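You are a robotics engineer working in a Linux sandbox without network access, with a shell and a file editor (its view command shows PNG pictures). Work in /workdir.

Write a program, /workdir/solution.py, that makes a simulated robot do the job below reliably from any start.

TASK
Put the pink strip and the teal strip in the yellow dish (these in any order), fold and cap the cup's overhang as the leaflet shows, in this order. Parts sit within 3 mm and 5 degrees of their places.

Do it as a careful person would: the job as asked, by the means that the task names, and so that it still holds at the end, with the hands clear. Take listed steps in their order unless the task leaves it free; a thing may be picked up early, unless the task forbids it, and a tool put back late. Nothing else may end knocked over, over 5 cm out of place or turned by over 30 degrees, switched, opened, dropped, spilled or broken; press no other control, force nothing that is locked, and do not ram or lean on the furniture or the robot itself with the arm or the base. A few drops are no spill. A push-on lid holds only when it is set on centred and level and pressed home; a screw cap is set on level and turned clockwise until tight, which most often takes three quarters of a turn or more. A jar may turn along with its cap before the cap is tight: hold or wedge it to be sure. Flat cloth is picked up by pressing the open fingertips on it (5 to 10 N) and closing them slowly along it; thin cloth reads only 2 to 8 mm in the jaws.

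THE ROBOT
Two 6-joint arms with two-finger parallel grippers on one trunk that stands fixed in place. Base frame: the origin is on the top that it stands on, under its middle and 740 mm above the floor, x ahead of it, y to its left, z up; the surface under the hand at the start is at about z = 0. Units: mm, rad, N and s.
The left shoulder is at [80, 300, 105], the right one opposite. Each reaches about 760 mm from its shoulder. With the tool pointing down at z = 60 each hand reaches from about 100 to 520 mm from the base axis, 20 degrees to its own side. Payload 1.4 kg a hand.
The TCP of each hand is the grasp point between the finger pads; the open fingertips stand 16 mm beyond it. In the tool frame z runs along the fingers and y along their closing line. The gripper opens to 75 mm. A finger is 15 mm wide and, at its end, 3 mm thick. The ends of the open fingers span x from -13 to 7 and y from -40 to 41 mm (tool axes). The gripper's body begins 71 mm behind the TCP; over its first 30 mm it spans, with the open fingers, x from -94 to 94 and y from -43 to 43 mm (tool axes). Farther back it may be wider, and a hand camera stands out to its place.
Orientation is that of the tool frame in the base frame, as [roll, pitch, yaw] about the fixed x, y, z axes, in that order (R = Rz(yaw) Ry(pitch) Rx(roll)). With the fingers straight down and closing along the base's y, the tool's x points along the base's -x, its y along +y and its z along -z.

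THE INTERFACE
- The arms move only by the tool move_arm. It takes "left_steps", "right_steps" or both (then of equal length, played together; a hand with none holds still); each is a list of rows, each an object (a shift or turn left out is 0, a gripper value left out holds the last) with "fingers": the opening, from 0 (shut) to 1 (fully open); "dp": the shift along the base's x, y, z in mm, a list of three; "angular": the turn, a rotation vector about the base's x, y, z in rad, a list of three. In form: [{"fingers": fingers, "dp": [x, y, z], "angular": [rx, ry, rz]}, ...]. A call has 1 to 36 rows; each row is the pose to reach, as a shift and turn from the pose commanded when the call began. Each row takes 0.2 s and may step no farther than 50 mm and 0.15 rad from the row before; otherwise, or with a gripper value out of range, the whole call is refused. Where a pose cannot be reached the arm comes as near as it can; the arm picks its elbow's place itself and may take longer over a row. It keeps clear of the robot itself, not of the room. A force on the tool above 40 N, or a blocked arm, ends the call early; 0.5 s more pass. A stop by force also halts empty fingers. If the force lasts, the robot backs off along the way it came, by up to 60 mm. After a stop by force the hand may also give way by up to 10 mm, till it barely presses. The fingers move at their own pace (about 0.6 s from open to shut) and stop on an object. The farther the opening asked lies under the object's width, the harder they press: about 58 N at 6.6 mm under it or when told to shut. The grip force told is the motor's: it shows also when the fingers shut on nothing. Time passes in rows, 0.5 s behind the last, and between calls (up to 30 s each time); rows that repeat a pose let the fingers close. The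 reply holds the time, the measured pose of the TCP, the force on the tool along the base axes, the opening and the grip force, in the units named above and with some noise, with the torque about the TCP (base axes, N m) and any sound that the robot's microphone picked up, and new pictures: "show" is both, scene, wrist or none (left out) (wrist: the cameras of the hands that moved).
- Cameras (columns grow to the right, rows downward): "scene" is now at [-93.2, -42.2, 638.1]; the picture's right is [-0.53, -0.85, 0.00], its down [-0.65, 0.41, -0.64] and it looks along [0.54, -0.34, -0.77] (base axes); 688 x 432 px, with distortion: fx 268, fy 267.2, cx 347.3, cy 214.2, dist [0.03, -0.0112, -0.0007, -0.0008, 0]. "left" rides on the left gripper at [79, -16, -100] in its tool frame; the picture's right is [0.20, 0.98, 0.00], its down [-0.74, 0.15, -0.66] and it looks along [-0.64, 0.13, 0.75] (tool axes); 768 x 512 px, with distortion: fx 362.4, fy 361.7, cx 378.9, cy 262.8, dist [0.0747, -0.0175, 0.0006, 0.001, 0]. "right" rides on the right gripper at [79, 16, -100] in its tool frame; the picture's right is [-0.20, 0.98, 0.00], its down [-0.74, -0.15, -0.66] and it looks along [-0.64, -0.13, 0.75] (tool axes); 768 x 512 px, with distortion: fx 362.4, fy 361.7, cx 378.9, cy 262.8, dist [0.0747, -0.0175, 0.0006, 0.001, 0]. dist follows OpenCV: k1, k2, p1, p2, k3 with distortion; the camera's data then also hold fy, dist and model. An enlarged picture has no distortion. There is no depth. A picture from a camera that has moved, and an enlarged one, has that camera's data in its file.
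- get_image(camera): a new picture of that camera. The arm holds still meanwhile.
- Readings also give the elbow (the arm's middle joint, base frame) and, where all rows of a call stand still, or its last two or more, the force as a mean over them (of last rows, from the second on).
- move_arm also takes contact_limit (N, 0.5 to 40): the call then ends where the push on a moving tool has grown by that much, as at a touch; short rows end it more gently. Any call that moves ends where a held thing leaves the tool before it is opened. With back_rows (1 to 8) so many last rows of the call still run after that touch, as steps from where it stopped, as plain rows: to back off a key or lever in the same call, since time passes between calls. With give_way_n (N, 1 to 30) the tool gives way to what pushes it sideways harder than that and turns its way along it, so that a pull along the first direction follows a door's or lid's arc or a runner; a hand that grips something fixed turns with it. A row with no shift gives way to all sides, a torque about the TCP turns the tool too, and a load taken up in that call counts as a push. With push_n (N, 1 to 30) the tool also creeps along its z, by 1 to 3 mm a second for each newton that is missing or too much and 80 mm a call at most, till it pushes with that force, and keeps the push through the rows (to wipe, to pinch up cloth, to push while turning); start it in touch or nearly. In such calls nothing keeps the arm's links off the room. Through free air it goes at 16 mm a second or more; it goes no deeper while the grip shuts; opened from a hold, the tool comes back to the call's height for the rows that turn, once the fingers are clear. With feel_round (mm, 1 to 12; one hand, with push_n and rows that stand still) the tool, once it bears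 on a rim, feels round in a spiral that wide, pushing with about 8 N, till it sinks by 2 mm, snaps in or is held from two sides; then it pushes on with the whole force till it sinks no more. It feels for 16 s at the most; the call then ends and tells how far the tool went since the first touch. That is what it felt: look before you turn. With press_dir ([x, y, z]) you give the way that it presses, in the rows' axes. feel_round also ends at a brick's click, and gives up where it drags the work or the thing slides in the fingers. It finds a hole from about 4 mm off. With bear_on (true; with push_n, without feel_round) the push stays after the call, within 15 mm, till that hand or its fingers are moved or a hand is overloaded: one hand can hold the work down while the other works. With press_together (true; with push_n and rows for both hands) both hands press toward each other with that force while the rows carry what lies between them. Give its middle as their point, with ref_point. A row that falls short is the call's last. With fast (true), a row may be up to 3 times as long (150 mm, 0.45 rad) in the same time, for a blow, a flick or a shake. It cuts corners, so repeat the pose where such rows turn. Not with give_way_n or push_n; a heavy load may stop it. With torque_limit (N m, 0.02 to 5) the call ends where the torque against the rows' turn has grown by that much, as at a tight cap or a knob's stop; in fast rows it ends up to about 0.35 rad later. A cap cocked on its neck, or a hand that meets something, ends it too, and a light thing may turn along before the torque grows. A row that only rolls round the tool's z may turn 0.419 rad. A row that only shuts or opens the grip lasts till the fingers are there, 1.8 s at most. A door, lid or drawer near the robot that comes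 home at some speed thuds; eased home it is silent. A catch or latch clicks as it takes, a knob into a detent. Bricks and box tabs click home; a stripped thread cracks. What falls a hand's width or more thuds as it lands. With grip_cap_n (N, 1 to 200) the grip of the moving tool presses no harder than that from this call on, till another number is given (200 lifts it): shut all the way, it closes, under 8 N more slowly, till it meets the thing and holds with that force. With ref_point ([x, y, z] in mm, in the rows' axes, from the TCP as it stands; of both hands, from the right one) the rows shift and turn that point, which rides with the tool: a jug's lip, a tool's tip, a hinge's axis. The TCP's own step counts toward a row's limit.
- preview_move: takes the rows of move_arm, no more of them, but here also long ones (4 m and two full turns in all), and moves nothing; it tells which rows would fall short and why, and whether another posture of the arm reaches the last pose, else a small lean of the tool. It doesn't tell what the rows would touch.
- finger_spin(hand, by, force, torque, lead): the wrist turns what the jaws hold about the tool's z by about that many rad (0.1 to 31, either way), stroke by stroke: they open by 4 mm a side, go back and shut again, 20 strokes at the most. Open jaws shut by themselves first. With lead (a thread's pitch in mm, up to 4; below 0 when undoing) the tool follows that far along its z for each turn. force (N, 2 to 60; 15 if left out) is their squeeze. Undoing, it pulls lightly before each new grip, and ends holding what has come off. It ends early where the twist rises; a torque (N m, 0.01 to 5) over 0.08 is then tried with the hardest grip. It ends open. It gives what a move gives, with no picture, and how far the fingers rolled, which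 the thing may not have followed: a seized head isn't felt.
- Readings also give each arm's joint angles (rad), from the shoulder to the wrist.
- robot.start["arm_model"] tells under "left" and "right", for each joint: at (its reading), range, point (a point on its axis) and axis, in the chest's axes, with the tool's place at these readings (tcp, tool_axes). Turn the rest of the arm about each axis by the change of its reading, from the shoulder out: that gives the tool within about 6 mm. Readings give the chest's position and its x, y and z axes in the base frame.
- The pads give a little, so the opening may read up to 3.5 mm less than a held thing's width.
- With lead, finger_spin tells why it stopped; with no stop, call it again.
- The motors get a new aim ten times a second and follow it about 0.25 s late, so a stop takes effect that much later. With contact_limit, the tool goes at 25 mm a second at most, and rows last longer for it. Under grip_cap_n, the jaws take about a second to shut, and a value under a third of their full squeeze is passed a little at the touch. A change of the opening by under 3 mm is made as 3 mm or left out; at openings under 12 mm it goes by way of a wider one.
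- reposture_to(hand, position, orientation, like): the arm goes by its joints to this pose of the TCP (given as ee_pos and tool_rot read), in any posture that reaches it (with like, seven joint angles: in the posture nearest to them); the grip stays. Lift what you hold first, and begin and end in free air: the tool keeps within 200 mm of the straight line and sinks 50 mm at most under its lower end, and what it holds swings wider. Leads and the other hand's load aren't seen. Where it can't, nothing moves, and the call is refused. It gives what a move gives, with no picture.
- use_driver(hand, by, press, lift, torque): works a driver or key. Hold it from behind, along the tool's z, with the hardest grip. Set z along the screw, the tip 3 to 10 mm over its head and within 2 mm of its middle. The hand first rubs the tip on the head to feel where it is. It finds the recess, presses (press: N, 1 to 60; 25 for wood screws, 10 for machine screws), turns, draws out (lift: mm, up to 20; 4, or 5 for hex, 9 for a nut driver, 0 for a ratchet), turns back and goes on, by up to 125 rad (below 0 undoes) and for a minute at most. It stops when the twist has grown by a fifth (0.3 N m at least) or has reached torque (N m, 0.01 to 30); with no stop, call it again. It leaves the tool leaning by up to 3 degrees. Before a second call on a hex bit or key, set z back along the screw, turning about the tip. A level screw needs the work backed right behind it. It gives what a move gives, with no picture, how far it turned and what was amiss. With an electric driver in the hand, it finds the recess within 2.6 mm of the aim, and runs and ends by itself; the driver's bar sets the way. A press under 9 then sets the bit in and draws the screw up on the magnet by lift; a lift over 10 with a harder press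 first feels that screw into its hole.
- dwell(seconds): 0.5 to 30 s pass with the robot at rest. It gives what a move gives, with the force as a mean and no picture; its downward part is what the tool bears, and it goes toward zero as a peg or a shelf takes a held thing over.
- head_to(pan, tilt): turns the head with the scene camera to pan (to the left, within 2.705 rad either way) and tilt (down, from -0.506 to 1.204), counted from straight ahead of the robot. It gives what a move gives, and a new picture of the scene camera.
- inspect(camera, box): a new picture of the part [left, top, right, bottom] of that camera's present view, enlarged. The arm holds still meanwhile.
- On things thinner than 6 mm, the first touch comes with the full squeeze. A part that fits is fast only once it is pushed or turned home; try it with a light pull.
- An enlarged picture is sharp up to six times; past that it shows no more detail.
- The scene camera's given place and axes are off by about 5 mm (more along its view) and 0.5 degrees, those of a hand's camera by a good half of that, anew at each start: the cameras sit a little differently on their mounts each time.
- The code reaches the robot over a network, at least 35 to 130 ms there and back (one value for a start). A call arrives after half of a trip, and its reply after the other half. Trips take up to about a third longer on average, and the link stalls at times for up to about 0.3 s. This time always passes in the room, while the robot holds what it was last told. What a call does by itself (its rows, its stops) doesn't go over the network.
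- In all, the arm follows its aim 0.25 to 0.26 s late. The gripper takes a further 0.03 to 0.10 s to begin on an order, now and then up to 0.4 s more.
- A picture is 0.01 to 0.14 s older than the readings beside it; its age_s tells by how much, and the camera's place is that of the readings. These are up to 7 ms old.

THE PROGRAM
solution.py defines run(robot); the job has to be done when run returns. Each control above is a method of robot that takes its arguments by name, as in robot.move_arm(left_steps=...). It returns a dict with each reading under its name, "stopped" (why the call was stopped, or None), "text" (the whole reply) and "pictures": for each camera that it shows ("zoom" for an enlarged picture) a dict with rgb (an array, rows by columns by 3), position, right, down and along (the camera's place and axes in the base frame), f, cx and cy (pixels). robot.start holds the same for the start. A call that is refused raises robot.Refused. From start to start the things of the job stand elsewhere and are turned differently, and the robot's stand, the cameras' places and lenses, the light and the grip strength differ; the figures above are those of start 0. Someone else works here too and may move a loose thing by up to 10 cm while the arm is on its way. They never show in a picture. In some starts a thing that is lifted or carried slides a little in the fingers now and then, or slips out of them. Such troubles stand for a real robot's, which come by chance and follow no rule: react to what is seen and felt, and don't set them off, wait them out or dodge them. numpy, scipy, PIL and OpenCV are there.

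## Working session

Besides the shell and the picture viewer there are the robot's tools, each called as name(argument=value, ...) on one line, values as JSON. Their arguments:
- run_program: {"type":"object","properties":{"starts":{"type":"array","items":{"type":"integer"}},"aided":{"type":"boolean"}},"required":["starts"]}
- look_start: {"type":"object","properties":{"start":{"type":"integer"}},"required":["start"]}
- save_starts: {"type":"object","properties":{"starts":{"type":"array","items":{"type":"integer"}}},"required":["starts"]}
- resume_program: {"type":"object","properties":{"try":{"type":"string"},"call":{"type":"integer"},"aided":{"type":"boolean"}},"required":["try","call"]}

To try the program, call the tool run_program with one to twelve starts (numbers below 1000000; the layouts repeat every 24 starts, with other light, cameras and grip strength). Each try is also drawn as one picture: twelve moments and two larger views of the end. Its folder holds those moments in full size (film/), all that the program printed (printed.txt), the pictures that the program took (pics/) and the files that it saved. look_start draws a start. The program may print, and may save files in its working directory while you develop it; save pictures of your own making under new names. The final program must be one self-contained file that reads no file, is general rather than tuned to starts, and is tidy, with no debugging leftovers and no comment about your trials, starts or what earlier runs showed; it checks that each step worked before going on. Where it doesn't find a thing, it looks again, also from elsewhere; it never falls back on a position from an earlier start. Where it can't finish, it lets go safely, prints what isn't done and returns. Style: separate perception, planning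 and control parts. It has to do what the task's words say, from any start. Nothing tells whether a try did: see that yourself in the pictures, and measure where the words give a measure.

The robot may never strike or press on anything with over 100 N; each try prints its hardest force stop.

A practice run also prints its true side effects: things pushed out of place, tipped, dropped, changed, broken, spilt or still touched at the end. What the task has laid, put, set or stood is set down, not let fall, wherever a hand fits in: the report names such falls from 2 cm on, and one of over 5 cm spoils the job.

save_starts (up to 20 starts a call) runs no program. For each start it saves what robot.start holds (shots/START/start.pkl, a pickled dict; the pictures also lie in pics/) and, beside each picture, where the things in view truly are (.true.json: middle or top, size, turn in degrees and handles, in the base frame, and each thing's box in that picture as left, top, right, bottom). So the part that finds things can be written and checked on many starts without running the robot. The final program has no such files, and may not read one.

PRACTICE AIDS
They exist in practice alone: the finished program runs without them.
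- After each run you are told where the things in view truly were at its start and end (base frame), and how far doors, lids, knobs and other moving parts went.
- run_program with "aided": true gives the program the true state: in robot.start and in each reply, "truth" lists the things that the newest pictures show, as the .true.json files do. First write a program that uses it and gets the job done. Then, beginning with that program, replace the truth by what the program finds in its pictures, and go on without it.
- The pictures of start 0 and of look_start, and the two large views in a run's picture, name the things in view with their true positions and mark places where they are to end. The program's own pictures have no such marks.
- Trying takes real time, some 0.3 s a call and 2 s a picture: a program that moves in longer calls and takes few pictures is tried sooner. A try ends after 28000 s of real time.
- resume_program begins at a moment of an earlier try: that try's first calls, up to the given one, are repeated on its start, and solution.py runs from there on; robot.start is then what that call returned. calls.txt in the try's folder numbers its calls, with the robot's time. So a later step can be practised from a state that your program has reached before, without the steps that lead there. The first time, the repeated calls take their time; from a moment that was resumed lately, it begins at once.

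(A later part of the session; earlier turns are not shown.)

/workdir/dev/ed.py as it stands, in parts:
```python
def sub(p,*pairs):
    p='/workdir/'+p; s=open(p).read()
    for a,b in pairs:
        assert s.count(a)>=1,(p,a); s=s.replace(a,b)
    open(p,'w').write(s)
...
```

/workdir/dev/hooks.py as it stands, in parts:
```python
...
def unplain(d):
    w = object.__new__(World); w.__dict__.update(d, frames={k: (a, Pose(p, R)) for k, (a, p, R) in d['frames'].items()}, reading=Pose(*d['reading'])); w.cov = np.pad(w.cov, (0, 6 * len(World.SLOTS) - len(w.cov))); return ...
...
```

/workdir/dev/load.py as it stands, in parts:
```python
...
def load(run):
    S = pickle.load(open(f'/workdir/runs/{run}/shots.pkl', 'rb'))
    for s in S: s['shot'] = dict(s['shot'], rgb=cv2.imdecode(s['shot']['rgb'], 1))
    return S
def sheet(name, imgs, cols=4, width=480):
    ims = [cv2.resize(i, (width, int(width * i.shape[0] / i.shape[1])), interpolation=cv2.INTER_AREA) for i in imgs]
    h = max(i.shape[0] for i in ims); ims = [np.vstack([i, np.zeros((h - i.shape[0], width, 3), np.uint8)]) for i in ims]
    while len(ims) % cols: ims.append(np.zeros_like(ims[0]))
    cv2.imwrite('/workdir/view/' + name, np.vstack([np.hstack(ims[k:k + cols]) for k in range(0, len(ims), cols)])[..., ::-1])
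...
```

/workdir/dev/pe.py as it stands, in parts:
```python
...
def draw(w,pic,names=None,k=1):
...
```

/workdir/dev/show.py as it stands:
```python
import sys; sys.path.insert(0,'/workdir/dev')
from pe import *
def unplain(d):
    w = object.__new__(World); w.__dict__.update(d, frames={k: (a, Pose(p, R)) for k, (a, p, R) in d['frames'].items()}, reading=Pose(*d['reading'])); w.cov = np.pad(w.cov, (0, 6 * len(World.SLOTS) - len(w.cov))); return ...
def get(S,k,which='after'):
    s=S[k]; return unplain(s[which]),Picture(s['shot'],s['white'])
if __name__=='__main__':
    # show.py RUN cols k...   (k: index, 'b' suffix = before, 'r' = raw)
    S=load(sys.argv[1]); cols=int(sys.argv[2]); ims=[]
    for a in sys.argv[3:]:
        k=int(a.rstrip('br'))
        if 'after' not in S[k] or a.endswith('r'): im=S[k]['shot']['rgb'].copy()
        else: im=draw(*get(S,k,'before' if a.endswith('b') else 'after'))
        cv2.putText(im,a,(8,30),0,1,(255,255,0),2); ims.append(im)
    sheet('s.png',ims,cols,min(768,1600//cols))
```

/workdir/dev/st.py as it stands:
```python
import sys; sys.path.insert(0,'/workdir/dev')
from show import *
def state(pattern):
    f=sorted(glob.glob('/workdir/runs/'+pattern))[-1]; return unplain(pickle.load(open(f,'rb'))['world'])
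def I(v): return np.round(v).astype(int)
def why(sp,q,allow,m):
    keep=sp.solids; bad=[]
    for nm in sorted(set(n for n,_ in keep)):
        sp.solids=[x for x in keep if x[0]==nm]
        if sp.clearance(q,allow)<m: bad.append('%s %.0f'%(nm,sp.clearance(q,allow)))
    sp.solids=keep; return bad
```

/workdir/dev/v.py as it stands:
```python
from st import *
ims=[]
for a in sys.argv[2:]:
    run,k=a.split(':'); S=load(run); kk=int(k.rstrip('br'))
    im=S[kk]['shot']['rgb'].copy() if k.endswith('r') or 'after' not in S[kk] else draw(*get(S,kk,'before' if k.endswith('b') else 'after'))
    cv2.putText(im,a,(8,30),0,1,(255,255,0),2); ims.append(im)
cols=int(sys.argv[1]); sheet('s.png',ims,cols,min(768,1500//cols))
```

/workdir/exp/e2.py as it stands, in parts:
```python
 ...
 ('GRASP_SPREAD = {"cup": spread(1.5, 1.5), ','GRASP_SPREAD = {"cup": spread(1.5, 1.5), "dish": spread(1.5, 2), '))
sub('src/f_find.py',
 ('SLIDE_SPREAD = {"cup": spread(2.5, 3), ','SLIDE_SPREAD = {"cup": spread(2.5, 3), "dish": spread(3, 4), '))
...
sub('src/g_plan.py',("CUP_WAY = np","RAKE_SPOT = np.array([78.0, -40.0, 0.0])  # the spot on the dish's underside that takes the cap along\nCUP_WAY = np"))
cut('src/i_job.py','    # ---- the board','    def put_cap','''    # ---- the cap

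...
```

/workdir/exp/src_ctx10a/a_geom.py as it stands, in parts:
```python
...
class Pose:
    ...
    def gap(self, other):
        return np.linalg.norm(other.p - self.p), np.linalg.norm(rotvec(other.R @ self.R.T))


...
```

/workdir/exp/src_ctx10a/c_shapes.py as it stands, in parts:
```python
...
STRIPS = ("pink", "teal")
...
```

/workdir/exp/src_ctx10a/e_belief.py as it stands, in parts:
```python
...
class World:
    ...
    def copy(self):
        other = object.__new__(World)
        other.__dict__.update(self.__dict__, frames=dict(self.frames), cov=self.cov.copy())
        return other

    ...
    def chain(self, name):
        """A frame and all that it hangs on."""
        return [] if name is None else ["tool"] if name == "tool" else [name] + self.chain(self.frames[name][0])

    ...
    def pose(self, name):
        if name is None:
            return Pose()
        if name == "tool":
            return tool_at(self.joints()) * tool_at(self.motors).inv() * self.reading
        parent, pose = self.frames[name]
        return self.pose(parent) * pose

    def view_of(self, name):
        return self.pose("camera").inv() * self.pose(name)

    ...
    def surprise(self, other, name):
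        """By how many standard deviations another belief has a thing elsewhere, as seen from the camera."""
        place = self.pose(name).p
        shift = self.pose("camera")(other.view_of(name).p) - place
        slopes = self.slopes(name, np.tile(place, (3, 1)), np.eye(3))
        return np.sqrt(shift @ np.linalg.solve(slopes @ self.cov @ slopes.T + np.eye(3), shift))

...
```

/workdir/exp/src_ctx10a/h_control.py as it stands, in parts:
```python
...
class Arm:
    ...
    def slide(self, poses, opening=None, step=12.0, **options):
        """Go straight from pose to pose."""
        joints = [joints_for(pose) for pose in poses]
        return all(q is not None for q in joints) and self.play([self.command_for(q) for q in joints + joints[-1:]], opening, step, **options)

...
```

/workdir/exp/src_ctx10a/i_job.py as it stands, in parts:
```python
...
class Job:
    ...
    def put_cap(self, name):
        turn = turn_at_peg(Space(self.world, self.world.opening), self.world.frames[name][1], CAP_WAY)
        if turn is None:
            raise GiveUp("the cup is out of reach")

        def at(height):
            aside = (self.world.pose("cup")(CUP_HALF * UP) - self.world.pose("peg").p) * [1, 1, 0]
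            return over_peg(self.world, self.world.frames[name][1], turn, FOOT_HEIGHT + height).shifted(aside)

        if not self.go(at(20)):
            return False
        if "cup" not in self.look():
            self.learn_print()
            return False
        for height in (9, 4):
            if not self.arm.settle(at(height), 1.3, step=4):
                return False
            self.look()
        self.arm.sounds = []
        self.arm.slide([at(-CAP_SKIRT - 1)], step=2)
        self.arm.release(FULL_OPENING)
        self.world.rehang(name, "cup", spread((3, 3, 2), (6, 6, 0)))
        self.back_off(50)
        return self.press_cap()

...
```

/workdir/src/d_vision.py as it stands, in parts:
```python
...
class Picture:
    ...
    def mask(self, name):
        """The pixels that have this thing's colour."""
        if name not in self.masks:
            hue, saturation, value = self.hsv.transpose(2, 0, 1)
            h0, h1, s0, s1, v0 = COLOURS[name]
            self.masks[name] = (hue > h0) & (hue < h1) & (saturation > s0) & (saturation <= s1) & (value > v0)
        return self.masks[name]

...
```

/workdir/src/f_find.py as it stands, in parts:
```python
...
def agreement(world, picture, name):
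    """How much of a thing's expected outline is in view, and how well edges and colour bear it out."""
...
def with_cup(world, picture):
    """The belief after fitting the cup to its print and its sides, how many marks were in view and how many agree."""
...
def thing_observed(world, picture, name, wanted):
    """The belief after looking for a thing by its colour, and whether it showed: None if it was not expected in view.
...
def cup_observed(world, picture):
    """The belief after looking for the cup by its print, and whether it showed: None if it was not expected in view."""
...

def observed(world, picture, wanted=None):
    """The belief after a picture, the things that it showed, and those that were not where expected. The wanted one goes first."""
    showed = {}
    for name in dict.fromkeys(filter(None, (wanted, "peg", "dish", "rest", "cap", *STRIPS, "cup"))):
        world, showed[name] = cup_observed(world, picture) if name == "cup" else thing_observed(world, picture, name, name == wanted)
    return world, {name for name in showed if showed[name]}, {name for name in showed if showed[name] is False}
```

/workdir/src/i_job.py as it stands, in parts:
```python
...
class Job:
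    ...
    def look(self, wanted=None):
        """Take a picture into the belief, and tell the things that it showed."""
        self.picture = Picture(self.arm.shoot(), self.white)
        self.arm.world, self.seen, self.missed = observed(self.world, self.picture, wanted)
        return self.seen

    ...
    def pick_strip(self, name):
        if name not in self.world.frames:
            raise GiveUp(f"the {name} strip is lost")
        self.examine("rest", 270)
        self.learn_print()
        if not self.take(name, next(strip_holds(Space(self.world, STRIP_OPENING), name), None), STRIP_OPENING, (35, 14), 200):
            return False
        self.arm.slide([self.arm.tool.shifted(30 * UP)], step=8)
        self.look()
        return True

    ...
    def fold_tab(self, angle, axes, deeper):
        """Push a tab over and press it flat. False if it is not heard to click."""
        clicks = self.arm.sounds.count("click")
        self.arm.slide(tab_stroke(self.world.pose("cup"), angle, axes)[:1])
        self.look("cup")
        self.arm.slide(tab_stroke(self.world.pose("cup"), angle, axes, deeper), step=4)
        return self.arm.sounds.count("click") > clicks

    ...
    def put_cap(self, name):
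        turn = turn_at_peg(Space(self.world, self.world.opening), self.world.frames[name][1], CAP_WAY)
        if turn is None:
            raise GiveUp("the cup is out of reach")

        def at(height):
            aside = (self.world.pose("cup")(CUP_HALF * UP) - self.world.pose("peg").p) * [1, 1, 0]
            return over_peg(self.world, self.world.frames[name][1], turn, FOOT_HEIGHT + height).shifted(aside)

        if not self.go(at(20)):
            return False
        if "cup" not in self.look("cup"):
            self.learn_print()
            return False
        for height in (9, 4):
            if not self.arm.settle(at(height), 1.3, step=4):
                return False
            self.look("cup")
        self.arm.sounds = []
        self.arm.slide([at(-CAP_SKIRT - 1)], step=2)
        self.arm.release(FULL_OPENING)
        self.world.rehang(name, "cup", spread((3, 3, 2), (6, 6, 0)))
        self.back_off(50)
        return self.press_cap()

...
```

```bash
cd /workdir && grep RAKEZ runs/048_*/log.txt | cut -c6-140; for s in 14 22; do echo == $s; sed -n '/> pick_strip teal/,$p' runs/048_start$s/log.txt | grep -v "^ *> go\|^ *< go\|^CHECK\|^END" | cut -c1-170 | head -42; done
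```

```text
048_start12/log.txt:RAKEZ up belief-want [ 0.2  0.3 -0.6] true-belief [-0.2  3.8  0.6] tilt 8.10782629034182 9
048_start12/log.txt:RAKEZ down belief-want [-0.3 -0.4 -0. ] true-belief [-0.2  3.5  0.5] tilt 5.1108053557525155 6
048_start16/log.txt:RAKEZ up belief-want [ 0.4 -0.3  0.3] true-belief [-9.6 -1.8  1.7] tilt 8.429864147427024 9
048_start16/log.txt:RAKEZ down belief-want [-0.5 -0.2  2.5] true-belief [-9.2 -1.9  2. ] tilt 5.123828638834722 6
048_start23/log.txt:RAKEZ up belief-want [ 0.2  0.2 -0.4] true-belief [ 1.2 -7.   1.7] tilt 3.154640397059725 4
048_start23/log.txt:RAKEZ down belief-want [0.7 0.1 2.4] true-belief [ 0.4 -6.9  2.1] tilt 0.42177687467355834 1
048_start4/log.txt:RAKEZ up belief-want [ 0.3 -1.3 -1.2] true-belief [-2.7 -4.4 -0.5] tilt 3.026547478402013 3
048_start4/log.txt:RAKEZ down belief-want [0.3 0.1 1.2] true-belief [-3.1 -4.8  0.3] tilt 0.3143027932659355 1
== 14
 > pick_strip teal
  > examine rest 270
      #34 t90 r36 p [ 171.9 -230.3  150.6] w 13.6/0 F [-2.  0. -1.] off [ 0.6  0.5 -0.3] dq [-5  0  0 -3 -4  0]
      #35 t91 r2 p [ 167.5 -235.   147. ] w 13.6/0 F [ 1. -0.  1.] off [0.1 1.  0.2] dq [ 1  1 -1 -1 -1  3]
    pic 13 #36 peg(1.9,0.3)[-2. -2.] rest(1.1,0.4)[-1. -1.] cup(1.0,0.4)[ 1. -2.  0.] 
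  > take teal 22.0 200
   > reach teal 22.0
      #37 t94 r11 p [ 279.6 -183.2  118.9] w 21.7/0 F [-2.  1. -1.] off [-1.1 -0.7  0.3] dq [ 1 -3  1  2  3  0]
    pic 14 #38 peg(2.7,1.0)[-10.  -2.] teal(7.8,1.0) MISSED {'cup'}
      #39 t96 r3 p [ 288.2 -182.3  117.6] w 21.7/0 F [-1.  1.  0.] off [-0.3  0.7 -0.3] dq [ 2  0  0 -1  1  0]
    pic 15 #40 dish(12.1,2.4) peg(3.4,0.9)[-11.   2.] teal(3.6,1.0) MISSED {'cup'}
      #41 t99 r5 p [ 291. -174.   99.] w 21.7/0 F [0. 0. 2.] off [0.4 0.4 0.7] dq [-1 -1  0  0 -3 -4]
    pic 16 #42 peg(2.6,1.3)[-19.   4.] teal(7.8,1.4) MISSED {'cup'}
      #43 t102 r4 p [ 296.3 -167.9   85.9] w 21.7/0 F [0. 0. 1.] off [ 0.9  0.3 -0. ] dq [ 0  2 -3  1  1 -2]
      #44 t102 r2 p [ 293.5 -168.1   86.1] w 21.7/0 F [-4. -0. -0.] off [ 1.7 -0.2 -0. ] dq [-1  1 -1 -2  0 -2]
      #45 t104 r2 p [ 291.7 -168.1   86.2] w 21.7/0 F [2. 0. 0.] off [ 1.5 -0.3 -0.1] dq [-2  1 -1 -2  0 -1]
      #46 t104 r2 p [ 290.5 -166.9   85.8] w 21.7/0 F [ 2. -1.  0.] off [ 1.1  0.8 -0.6] dq [ 1  2  0 -3  1  3]
    pic 17 #47 peg(7.5,0.7)[-17.   4.] MISSED {'cup'}
    > back_off 35
      #48 t107 r4 p [ 290.1 -182.   117. ] w 21.7/0 F [-0.  0. -1.] off [ 0.   0.4 -0.4] dq [ 2 -1  2 -3  2  3]
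   < reach False
  < take False
 < pick_strip False
 > pick_strip teal
  > examine rest 270
      #49 t110 r11 p [ 172.6 -232.1  150.4] w 21.7/0 F [ 2. -0.  2.] off [ 0.2  0.2 -0.1] dq [-2 -3  1 -2 -1  0]
    pic 18 #50 peg(14.0,0.6)[-1. -2.] rest(3.4,0.6)[-1. -2.] MISSED {'cup'}
  > take teal 22.0 200
   > reach teal 22.0
      #51 t114 r12 p [ 283.  -180.8  119.7] w 21.7/0 F [-0.  1.  2.] off [-1.  -1.2  0.1] dq [-2 -1  1  3 -1 -2]
    pic 19 #52 peg(1.5,0.3)[-2. -2.] cup(1.2,0.3)[ 1. -3. -0.] MISSED {'teal'}
      #53 t116 r2 p [ 283.4 -179.9  120. ] w 21.7/0 F [-0. -0. -0.] off [-0.9 -0.6 -0.4] dq [ 0  0  1  2  0 -3]
    pic 20 #54 peg(0.5,0.1)[-2. -3.] cup(0.2,0.1)[ 1. -3. -0.] MISSED {'teal'}
      #55 t118 r5 p [ 284.1 -172.5  101.5] w 21.7/0 F [ 0. -0.  2.] off [ 0.7 -0.8  0.7] dq [-3  2 -4  4 -2 -5]
    pic 21 #56 peg(1.5,0.2)[-2. -3.] cup(0.7,0.2)[ 1. -3. -0.] 
      #57 t120 r4 p [ 281.8 -165.3   87.8] w 21.7/0 F [ 0. -0.  2.] off [-0.3  0.9  0.2] dq [ 0  1 -1  1 -4  0]
      #58 t122 r2 p [ 282.1 -166.3   87.1] w 21.7/0 F [-2. -1. -1.] off [-0.4  0.4 -0.2] dq [-2  2 -1  2 -4  0]
    pic 22 #59 peg(1.3,0.2)[-2. -3.] cup(0.4,0.2)[ 1. -3. -0.] 
      #60 t124 r4 p [ 282.4 -166.5   87.2] w 0.0/42 F [2. 1. 1.] off [-0.1  0.2 -0.1] dq [-1  0  0  0 -2  0]
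      #61 t126 r4 p [ 282.5 -166.5   87.2] w 22.0/0 F [-0. -0.  0.] off [-0.   0.2 -0.1] dq [-1  1  0  0 -2  0]
   > back_off 35
      #62 t127 r4 p [ 284.1 -179.2  118.5] w 22.0/0 F [-1. -0. -2.] off [-0.  -0.3 -1.3] dq [ 0  1  2 -1  1  1]
== 22
 > pick_strip teal
  > examine rest 270
      #34 t93 r33 p [ 193.5 -242.1  144.8] w 13.6/0 F [1. 0. 2.] off [ 0.9  0.1 -0. ] dq [-1  2 -1 -1  0 -2]
    pic 13 #35 dish(1.3,0.1) rest(1.2,0.1)[4. 3.] MISSED {'cup', 'teal'}
  > take teal 22.0 200
   > reach teal 22.0
      #36 t97 r12 p [ 307.4 -182.3  124.6] w 21.6/0 F [-4.  0. -2.] off [-0.3 -0.8  0.2] dq [ 0 -1  0  1  3  1]
    pic 14 #37 dish(2.2,0.2)[2. 3.] cup(1.3,0.3)[10. -0.  0.] MISSED {'teal'}
      #38 t99 r2 p [ 308.3 -182.2  123.2] w 21.6/0 F [-1.  1.  1.] off [ 0.1 -0.3  0.7] dq [ 1  0 -2  2  2  0]
    pic 15 #39 dish(0.2,0.1)[2. 2.] cup(0.2,0.0)[10. -0.  0.] MISSED {'teal'}
      #40 t101 r5 p [ 306.4 -177.3  102.6] w 21.6/0 F [ 0. -0.  1.] off [ 0.2 -1.1  0.4] dq [-1 -1  0  1  2 -4]
    pic 16 #41 dish(3.9,0.3)[2. 3.] cup(1.4,0.3)[10. -0.  0.] MISSED {'teal'}
      #42 t104 r4 p [ 304.6 -171.9   89.8] w 21.6/0 F [ 0. -0.  1.] off [ 0.3 -1.   0.8] dq [ 0 -1 -1  1  3  0]
    pic 17 #43 cup(0.5,0.0)[10. -0.  0.] MISSED {'teal'}
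      #44 t106 r4 p [ 304.2 -171.1   89.3] w 0.0/39 F [1. 0. 1.] off [-0.1 -0.2  0.3] dq [ 1 -2  1 -1  3  0]
      #45 t108 r4 p [ 304.5 -171.5   89.2] w 22.0/0 F [-2. -1.  0.] off [ 0.2 -0.6  0.2] dq [ 0  2 -3  3  3 -1]
   > back_off 35
      #46 t109 r4 p [ 307.6 -180.6  122. ] w 22.0/0 F [-1.  1. -1.] off [-0.2 -0.3 -0.5] dq [0 1 0 0 1 1]
  < take False
 < pick_strip False
 > pick_strip teal
  > examine rest 270
      #47 t113 r13 p [ 191.5 -232.9  147.4] w 22.0/0 F [ 1. -0.  0.] off [ 1.1  0.4 -0.1] dq [-2  1  0 -2 -1  0]
    pic 18 #48 rest(1.2,0.1)[3. 2.] cup(1.2,0.1)[10. -0.  0.] MISSED {'teal', 'peg'}
  > take teal 22.0 200
   > reach teal 22.0
      #49 t117 r12 p [ 307.  -185.3  122.7] w 22.0/0 F [-3. -1. -1.] off [ 0.2 -0.9 -0.2] dq [-2  1  0  1  0 -2]
    pic 19 #50 dish(1.6,0.1)[2. 2.] cup(1.0,0.1)[10. -0.  0.] MISSED {'teal'}
      #51 t119 r2 p [ 307.  -185.6  122.2] w 22.0/0 F [-1. -0.  2.] off [ 0.3 -1.   0.9] dq [-1  1 -3  4  1 -3]
    pic 20 #52 dish(0.4,0.1)[2. 2.] cup(0.4,0.1)[10. -0.  0.] MISSED {'teal'}
      #53 t122 r5 p [ 305.  -177.6  101.7] w 22.0/0 F [-0. -0.  1.] off [-0.5 -0.3  0.4] dq [-1 -1  1  1 -2 -3]
    pic 21 #54 dish(2.2,0.4)[2. 2.] cup(1.4,0.4)[10. -0.  0.] MISSED {'teal'}
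      #55 t124 r4 p [ 303.3 -172.    88.6] w 22.0/0 F [0. 1. 1.] off [-0.8 -0.4  0.2] dq [ 0 -1  1  1  0  0]
    pic 22 #56 dish(0.4,0.1)[2. 2.] cup(0.2,0.1)[10. -0.  0.] MISSED {'teal'}
      #57 t126 r4 p [ 303.3 -172.1   88.7] w 0.0/39 F [-0.  0.  0.] off [-0.8 -0.5  0.3] dq [ 0 -1  0  2  0  0]
      #58 t128 r4 p [ 303.3 -172.1   88.7] w 22.0/0 F [-0.  0.  1.] off [-0.8 -0.5  0.3] dq [ 0 -1  0  2  0  0]
   > back_off 35
      #59 t130 r4 p [ 305.6 -183.9  120.4] w 22.0/0 F [ 0.  0. -2.] off [ 0.2 -0.2 -0.7] dq [ 1  1  0 -1  2  2]
  < take False
 < pick_strip False
 > pick_strip teal
  > examine rest 270
```

View /workdir/runs/048_start22/film.png

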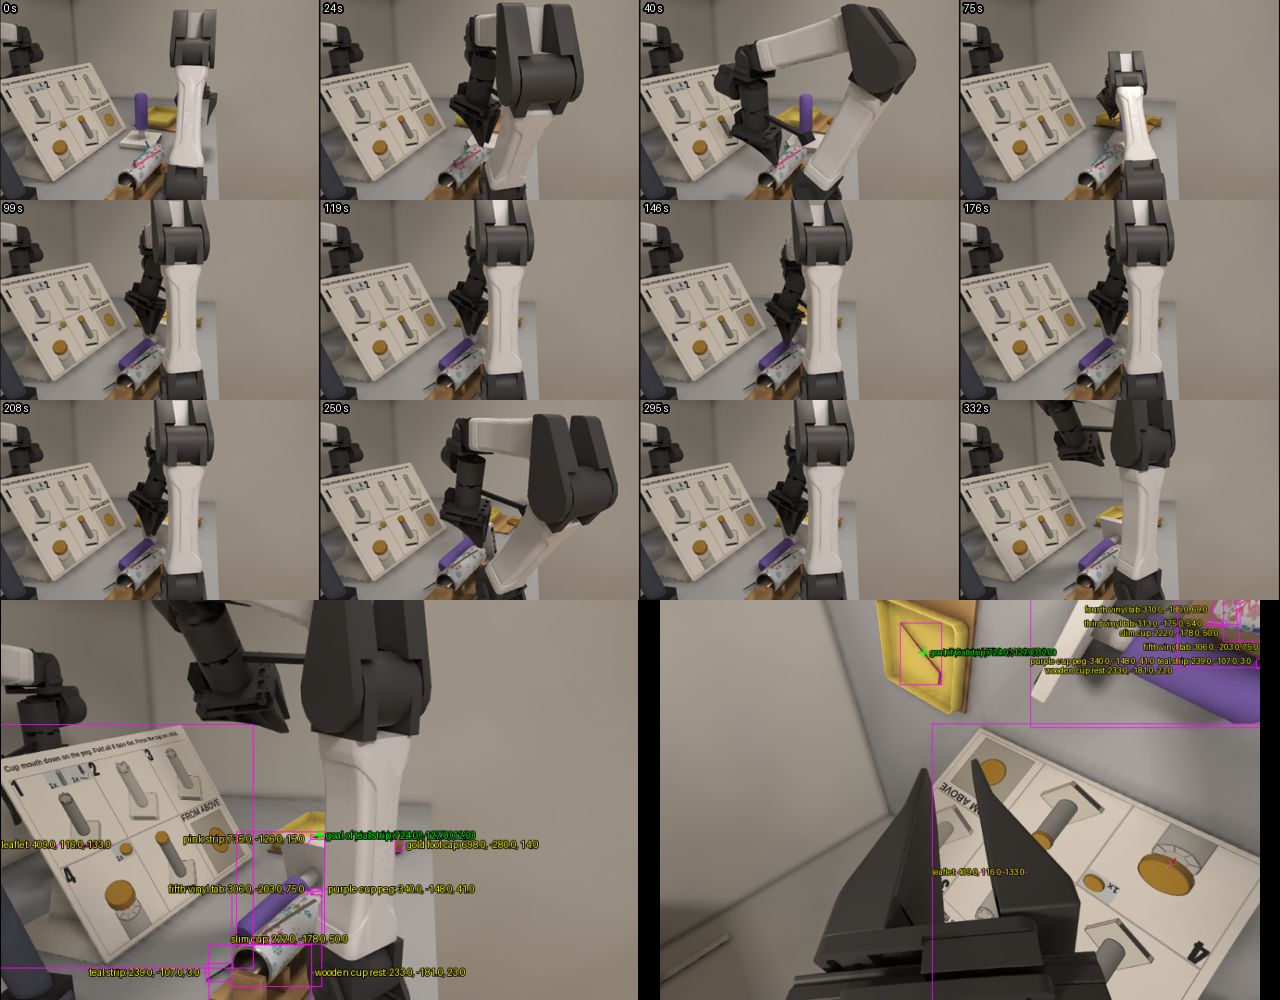

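```bash
cd /workdir && export PYTHONPATH=$PYTHONPATH:dev && sed -n '1,/> pick_strip teal/p' runs/048_start22/log.txt | grep -v "^ *> go\|^ *< go\|^CHECK\|^END" | cut -c1-170 | tail -32; python - <<'EOF'
from st import *
for run in ('048_start22','048_start14','048_start4'):
    S=load(run); last={}
    for k,s in enumerate(S):
        for n in s['seen']:
            if 'tab' in n or 'pink' in n: continue
            t=s['truth'][n]; c=np.array(t.get('centre',t.get('top')))
            if n in last and np.linalg.norm(c-last[n][0])>4 and (n in('purple cup peg','yellow dish','wooden cup rest') or k<20 and 'pink' not in n): print(run,'pic',last[n][1],'->',k,n,last[n][0],c,t.get('tilt'))
            last[n]=(c,k)
EOF
```

```text
  > examine rest 270
      #10 t24 r28 p [ 195.7 -239.7  146.4] w 21.8/0 F [1. 0. 1.] off [0.9 0.3 0.1] dq [-3  2 -1 -1 -2  0]
    pic 4 #11 dish(2.6,0.4) rest(0.5,0.1)[5. 3.] pink(1.1,0.8) teal(0.5,1.0) 
  > take pink 22.0 200
   > reach pink 22.0
      #12 t29 r16 p [ 162.3 -177.5  134. ] w 21.8/0 F [1. 2. 1.] off [ 0.1 -0.9 -0.1] dq [-2  0  0  1  0  0]
    pic 5 #13 rest(3.1,0.8)[4. 2.] cup(2.3,0.7)[5. 2. 0.] pink(2.3,0.7) teal(1.9,0.8) MISSED {'dish', 'peg'}
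      #14 t32 r2 p [ 161.5 -176.6  134.1] w 21.8/0 F [-1.  0.  0.] off [ 0.8 -0.9 -0.2] dq [-3  2  0  1  0 -3]
    pic 6 #15 rest(0.7,0.2)[4. 2.] cup(0.6,0.1)[5. 2. 0.] pink(0.6,0.1) teal(0.6,0.1) MISSED {'peg'}
      #16 t34 r5 p [ 166.9 -174.1  114.8] w 21.8/0 F [0. 1. 2.] off [ 0.6 -0.6  0.6] dq [-1  3 -3  3  1  0]
    pic 7 #17 rest(0.3,0.3)[5. 2.] cup(0.2,0.3)[5. 2. 0.] pink(0.3,0.3) teal(0.3,0.2) MISSED {'peg'}
      #18 t37 r4 p [ 170.6 -174.1  101.7] w 21.8/0 F [-1.  1.  0.] off [-0.  -1.2  0.7] dq [-1 -2 -1  3  1  0]
    pic 8 #19 rest(1.0,0.2)[5. 2.] cup(0.8,0.2)[5. 2. 0.] pink(0.5,0.4) teal(0.8,0.2) MISSED {'peg'}
      #20 t40 r4 p [ 170.3 -173.7  101.6] w 0.7/51 F [-0. -3.  0.] off [-0.3 -0.8  0.6] dq [ 1  0 -1  3  2  2]
      #21 t41 r5 p [ 170.  -174.2  131.6] w 0.7/50 F [ 0. -1. -1.] off [ 0.1 -0.9  0.1] dq [-2 -2  1  1 -1 -1]
    pic 9 #22 rest(2.0,0.4)[4. 2.] cup(1.9,0.4)[5. 2. 0.] pink(0.3,3.3) teal(2.1,0.3) MISSED {'dish', 'peg'}
 > put_strip pink
  > examine dish 330
      #23 t55 r36 p [ 591.8 -168.6  181.3] w 0.7/51 F [-1.  0.  2.] off [ 0.6 -0.3  0.1] dq [ 0  4 -8  6  0 -2]
      #24 t56 r1 p [ 591.6 -168.4  181.8] w 0.7/51 F [1. 0. 2.] off [ 0.4 -0.1  0.6] dq [ 0  3 -7  5 -1 -2]
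    pic 10 #25 dish(6.3,0.6)[4. 3.] cap(5.8,0.7)[3. 4. 0.] pink(4.4,16.7) 
      #26 t69 r29 p [ 676.3 -105.6   85. ] w 0.7/51 F [-6. -2. -0.] off [0.1 0.  0.7] dq [-1  2 -7  7 -3  0]
    pic 11 #27 dish(5.7,0.3)[2. 3.] pink(0.3,0.5) 
      #28 t71 r2 p [ 675.3 -103.3   78.5] w 0.7/51 F [2. 0. 1.] off [-0.1 -0.1  1. ] dq [-1  0 -3  4 -4  0]
      #29 t73 r8 p [ 673.2 -104.8   39.8] w 0.7/51 F [-4. -2. -0.] off [ 0.4 -0.5  0.8] dq [ 0  0 -1  1  0 -1]
      #30 t75 r4 p [ 673.4 -105.3   40. ] w 13.6/0 F [ 1.  1. -0.] off [ 0.6 -1.   1. ] dq [-1 -1  0 -1  1  0]
      #31 t77 r7 p [ 676.6 -103.1  106.1] w 13.6/0 F [ 0.  0. -0.] off [-0.1  0.5 -1.6] dq [ 1  4 -7  7  0 -1]
  > shows_in_dish pink
      #32 t84 r29 p [ 609.6 -169.   137.8] w 13.6/0 F [2. 1. 1.] off [-0.2 -0.8 -0.6] dq [-1 -1  2 -1 -1 -4]
    pic 12 #33 dish(2.2,0.3)[2. 3.] 
> move teal
 > pick_strip teal
048_start22 pic 3 -> 4 purple cup peg [ 483. -107.   91.] [ 480. -195.   91.] 0
048_start22 pic 12 -> 13 teal strip [ 243. -164.   82.] [ 239. -107.    3.] 76
048_start22 pic 12 -> 13 purple cup peg [ 480. -195.   91.] [ 340. -148.   41.] 104
048_start22 pic 12 -> 13 slim cup [ 229. -179.   50.] [ 222. -178.   50.] 90
048_start14 pic 16 -> 17 teal strip [ 219. -161.   81.] [ 218. -105.   14.] 11
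048_start4 pic 3 -> 4 purple cup peg [507. -92.  91.] [437. -91.  91.] 0
048_start4 pic 17 -> 18 teal strip [ 267. -155.   82.] [ 267. -156.  111.] 25
048_start4 pic 18 -> 19 teal strip [ 267. -156.  111.] [ 564. -177.  120.] 75
```

```bash
cd /workdir && export PYTHONPATH=$PYTHONPATH:dev && python - <<'EOF'
from st import *
import os
cnt=0
for d in sorted(glob.glob('/workdir/runs/*/shots.pkl')):
    run=d.split('/')[-2]
    try: S=pickle.load(open(d,'rb'))
    except Exception: continue
    if not S or S[0].get('n',0)>0 or len(S)<6: continue
    cnt+=1; last={}; o=''
    for k,s in enumerate(S):
        if s.get('truth'):
            cur={n:np.array(s['truth'][n]['centre']) for n in s['seen'] if n in('purple cup peg','yellow dish','wooden cup rest','gold foot cap') and 'centre' in s['truth'][n]}
        elif 'after' in s: cur={n:p for n,(par,p,R) in s['after']['frames'].items() if n in ('peg','dish','rest','cap') and par is None}
        else: cur={}
        for n,c in cur.items():
            if 'cap' in n and k>22: continue
            if n in last and np.linalg.norm(c-last[n])>25: o+=' | pic %d t%.0f %s %s'%(k,s['reply']['time_s'],n,I(c-last[n]))
            last[n]=c
    if o: print(run,o[:200])
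print(cnt)
EOF
ls -d runs/*start4 runs/*start22 | tr '\n' ' '; python dev/v.py 3 048_start22:4 048_start22:5 048_start22:9 048_start14:13 048_start14:14 048_start14:16
```

```text
035_start20  | pic 44 t280 yellow dish [-38  13   0]
035_start9  | pic 44 t295 yellow dish [-33  11   0]
046_start113  | pic 12 t58 rest [-25  21   0]
047_start121  | pic 1 t5 cap [ 17 -26   4] | pic 2 t13 dish [-28  53   0] | pic 3 t18 cap [-21  21  -1]
047_start126  | pic 6 t39 rest [-32   8   0]
047_start132  | pic 2 t13 dish [-50  86   0] | pic 2 t13 cap [-26  10  -5] | pic 4 t21 cap [-48  32   5]
047_start137  | pic 6 t32 rest [-27  18   0]
048_start22  | pic 4 t24 purple cup peg [ -3 -88   0] | pic 13 t93 purple cup peg [-140   47  -50]
048_start4  | pic 4 t25 purple cup peg [-70   1   0]
65
runs/003_start22 runs/023_start4 runs/024_start4 runs/025_start4 runs/026_start4 runs/048_start22 runs/048_start4 
```

View /workdir/view/s.png

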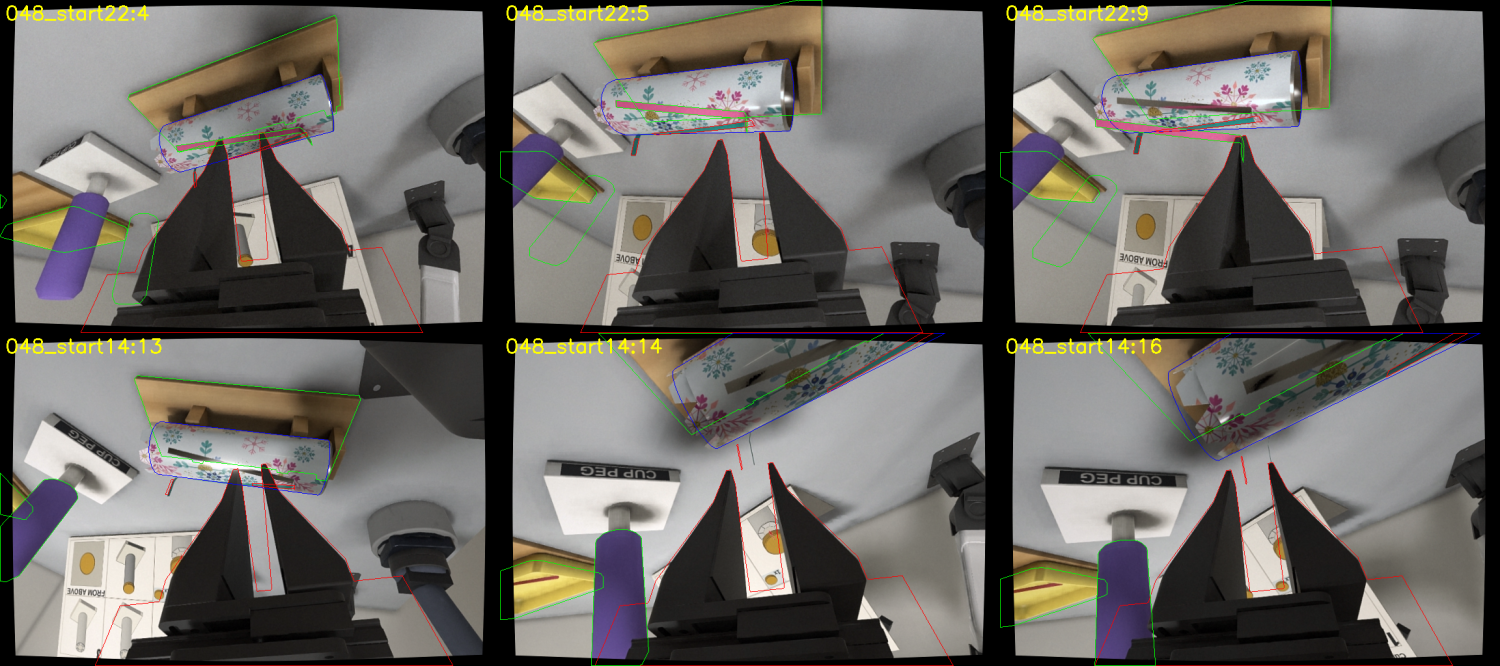

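```bash
cd /workdir && export PYTHONPATH=$PYTHONPATH:dev && python - <<'EOF'
from st import *
S=load('048_start14')
ims=[]
w,p=get(S,14,'before')
def crop(im): return cv2.resize(im[0:260,230:620],None,fx=1.9,fy=1.9,interpolation=cv2.INTER_CUBIC)
ims.append(crop(draw(w,p)))
f,sh=thing_observed(w.copy(),p,'teal',True); print('teal',sh,agreement(w,p,'teal'),agreement(f,p,'teal'),w.surprise(f,'teal'))
im=draw(f,p); im[p.mask('teal')]=(255,255,0); ims.append(crop(im))
g,sh=cup_observed(w.copy(),p); print('cup first',sh,with_cup(w.copy(),p)[1:],w.view_of('teal').gap(g.view_of('teal')))
ims.append(crop(draw(g,p)))
h,sh=thing_observed(g.copy(),p,'teal',True); print('then teal',sh,agreement(h,p,'teal'),g.view_of('teal').gap(h.view_of('teal')))
ims.append(crop(draw(h,p)))
sheet('s.png',ims,2,741)
EOF
```

```text
teal True (np.float64(0.34482526854577433), np.float64(0.8934707903780069)) (np.float64(0.40577977231209905), np.float64(0.8096676737160121)) 2.562882016415512
cup first True (37, np.int64(35)) (np.float64(0.8638142910184383), np.float64(0.005077593917572882))
then teal True (np.float64(0.344130178251507), np.float64(0.8972602739726028)) (np.float64(0.14269319791702992), np.float64(0.0019171867873776832))
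```

View /workdir/view/s.png

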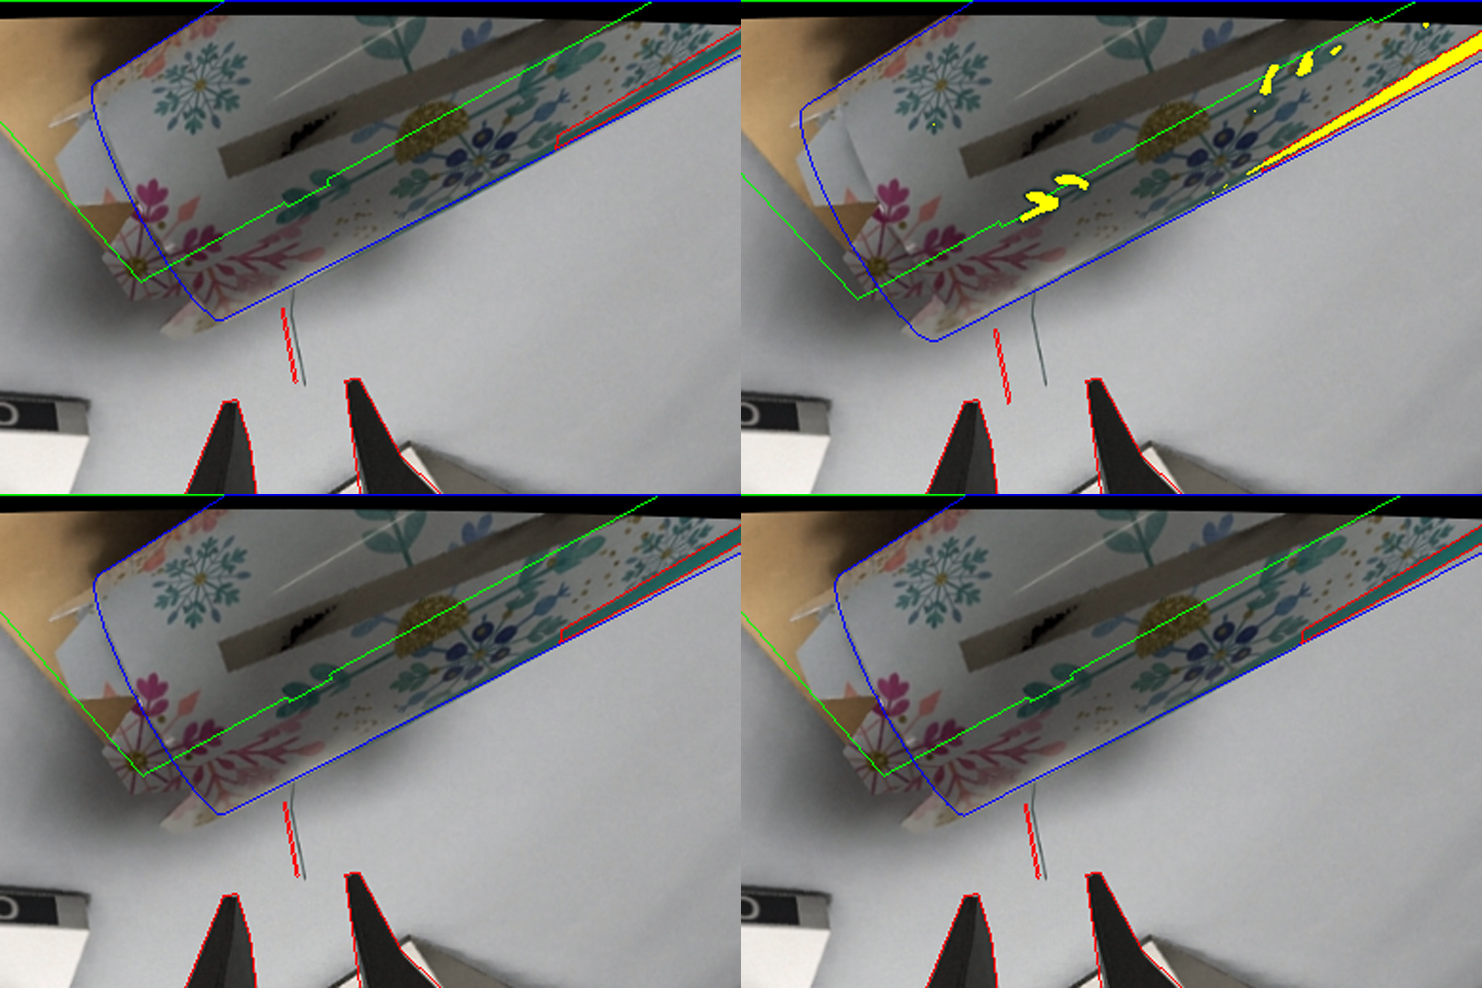

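```bash
cd /workdir && export PYTHONPATH=$PYTHONPATH:dev && nproc && python - <<'EOF'
from ed import *
s=open('src/f_find.py').read(); i=s.index('def observed(world')
s=s[:i]+'''def observed(world, picture, wanted=None):
    """The belief after a picture, the things that it showed, and those that were not where expected.

    The cup's print is the surest guide, so it goes first, and then the wanted thing. If it fails, it is tried again last.
    """
    showed = {}
    for name in filter(None, ("cup", *dict.fromkeys((wanted, "peg", "dish", "rest", "cap", *STRIPS)), "cup")):
        if not showed.get(name):
            world, showed[name] = cup_observed(world, picture) if name == "cup" else thing_observed(world, picture, name, name in (wanted, "peg"))
    return world, {name for name in showed if showed[name]}, {name for name in showed if showed[name] is False}
'''
open('src/f_find.py','w').write(s)
sub('src/i_job.py',('''        self.look("cup")
        self.arm.slide(tab_stroke''','''        self.look()
        self.arm.slide(tab_stroke'''),('''"cup" not in self.look("cup")''','''"cup" not in self.look()'''),('''            self.look("cup")
        self.arm.sounds''','''            self.look()
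        self.arm.sounds'''))
EOF
cat > exp/t_order.py <<'EOF'
from st import *
import re
from multiprocessing import Pool
def one(run):
    S=load(run); log=open('/workdir/runs/%s/log.txt'%run).read().splitlines(); ctx={}; cur=None; o=[]
    for l in log:
        m=re.match(r' *> (reach|examine|fold_tab|put_cap|put_cup|put_strip|press_cap|shows_in_dish|pick_\w+|back_off|withdraw) ?(\w*)',l)
        if m: cur=m.groups()
        m=re.match(r' *pic (\d+)',l)
        if m: ctx[int(m.group(1))]=cur,l
    for k,(c,l) in ctx.items():
        if c is None or 'before' not in S[k]: continue
        w,p=get(S,k,'before'); wanted=c[1] if c[0] in('reach','examine') else None
        f,seen,missed=observed(w,p,wanted); a=unplain(S[k]['after']); tgt=wanted or 'cup'
        if tgt in f.frames and tgt in a.frames:
            d=f.view_of(tgt).gap(a.view_of(tgt))[0]
            bad=missed&set(f.chain(tgt)) if c[0]=='reach' else set()
            pegjump='peg' in f.frames and 'peg' in a.frames and np.linalg.norm(f.pose('peg').p-a.pose('peg').p)>15
            if d>2.5 or bad or pegjump or ('cup(' in l)!=('cup' in seen): o.append('%d:%s%s d%.0f%s%s%s'%(k,c[0][:4],tgt,d,' M%s'%''.join(bad) if bad else '',' PEG' if pegjump else '',{(1,0):' -cup',(0,1):' +cup'}.get(('cup(' in l,'cup' in seen),'')))
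    return run+' '+'; '.join(o[:7])
runs=[r.split('/')[-1] for r in sorted(glob.glob('/workdir/runs/04[678]_*'))]
with Pool(4) as P:
    for r in P.imap(one,runs): print(r[:200])
EOF
time OMP_NUM_THREADS=1 python exp/t_order.py
```

```text
2
046_start104 61:prescup d1 +cup
046_start105 21:examdish d131; 61:prescup d0 +cup
046_start107 
046_start108 
046_start109 20:examdish d112
046_start111 
046_start113 12:examrest d9; 13:reacpink d8 Mpink +cup; 14:reacpink d1 +cup; 15:reacpink d1 +cup; 16:reacpink d1 +cup; 17:reacpink d0 +cup; 18:reacpink d0 +cup
046_start114 
046_start115 20:examdish d104
046_start99 20:examdish d105
047_start120 
047_start121 
047_start122 34:foldcup d1 +cup
047_start124 35:foldcup d12 +cup; 38:foldcup d13 +cup; 39:foldcup d13 +cup; 41:foldcup d11 +cup; 42:foldcup d14 +cup; 43:foldcup d14 +cup; 44:foldcup d14 +cup
047_start125 11:examdish d4; 20:examdish d113
047_start126 6:reacpink d37 Mrest +cup; 17:reacteal d3 +cup
047_start127 
047_start132 23:pickcup d5; 36:foldcup d5 +cup
047_start137 6:examrest d8; 7:reacpink d5 +cup; 8:reacpink d1 +cup; 9:reacpink d1 +cup; 10:reacpink d1 +cup; 11:reacpink d0 +cup; 15:examrest d3
047_start138 
048_start10 
048_start12 23:pickcup d3
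048_start14 14:reacteal d8 +cup; 15:reacteal d10 +cup; 16:reacteal d0 Mcup; 17:reacteal d0 Mcup; 18:examrest d1 +cup; 19:reacteal d0 Mteal; 20:reacteal d0 Mteal
048_start16 
048_start21 
048_start22 4:examrest d0 PEG; 13:examrest d2 +cup; 14:reacteal d0 Mteal; 15:reacteal d0 Mteal; 16:reacteal d0 Mteal; 17:reacteal d0 Mteal; 19:reacteal d0 Mteal
048_start23 20:examdish d100
048_start4 4:examrest d0 PEG; 5:reacpink d0 PEG; 6:reacpink d0 PEG; 9:reacpink d0 PEG; 13:examrest d0 PEG
real	6m28.690s
user	12m31.340s
sys	0m8.337s
```

```bash
cd /workdir && export PYTHONPATH=$PYTHONPATH:dev && grep -h "pic [3-8] " runs/047_start126/log.txt | cut -c1-150; grep -h "pic [3-8] " runs/047_start137/log.txt | cut -c1-150; python - <<'EOF'
from st import *
ims=[]
def both(run,k,wanted):
    S=load(run); w,p=get(S,k,'before'); f,seen,missed=observed(w.copy(),p,wanted); print(run,k,seen,missed)
    return [draw(w,p),draw(*get(S,k)),draw(f,p)]
S=load('047_start126')
ims=[draw(*get(S,k)) for k in (3,4,5)]+both('047_start126',6,'pink')+both('046_start105',21,'dish')
sheet('s.png',ims,3,500)
EOF
```

```text
    pic 3 #9 cap(19.6,1.8) peg(16.1,1.5) dish(22.6,2.2) rest(11.5,2.3) pink(6.3,2.6) teal(9.8,2.5) 
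    pic 4 #11 cap(13.4,1.2) peg(11.7,1.1) dish(15.0,1.3) 
    pic 5 #14 rest(4.9,0.9) MISSED {'pink'}
    pic 6 #16 peg(9.1,0.7) rest(39.0,0.9) pink(37.5,1.1) teal(36.7,1.0) MISSED {'cup'}
    pic 7 #19 peg(2.6,0.3) rest(2.5,0.3) pink(2.8,0.3) MISSED {'cup'}
    pic 8 #21 peg(6.5,0.6) rest(5.4,0.7) cup(4.8,0.8) pink(4.6,0.6) teal(4.8,0.9) 
    pic 3 #9 dish(6.3,1.1) peg(3.3,1.1) 
    pic 4 #11 dish(6.1,0.5) cap(new) 
    pic 5 #13 dish(2.5,0.2) peg(1.8,0.4) cap(2.8,1.1) rest(new) pink(new) teal(new) 
    pic 6 #15 dish(10.9,1.3) cap(5.0,0.7) rest(27.7,1.1) teal(28.4,1.6) MISSED {'pink'}
    pic 7 #17 dish(9.0,1.4) peg(3.8,1.4) cap(8.0,0.2) rest(6.1,1.5) pink(8.3,0.8) MISSED {'teal', 'cup'}
    pic 8 #19 dish(1.7,0.3) peg(0.9,0.3) cap(1.4,0.2) rest(1.0,0.3) pink(1.5,0.3) MISSED {'teal', 'cup'}
047_start126 6 {'cup', 'peg', 'pink'} {'teal', 'rest'}
046_start105 21 {'teal', 'dish'} set()
```

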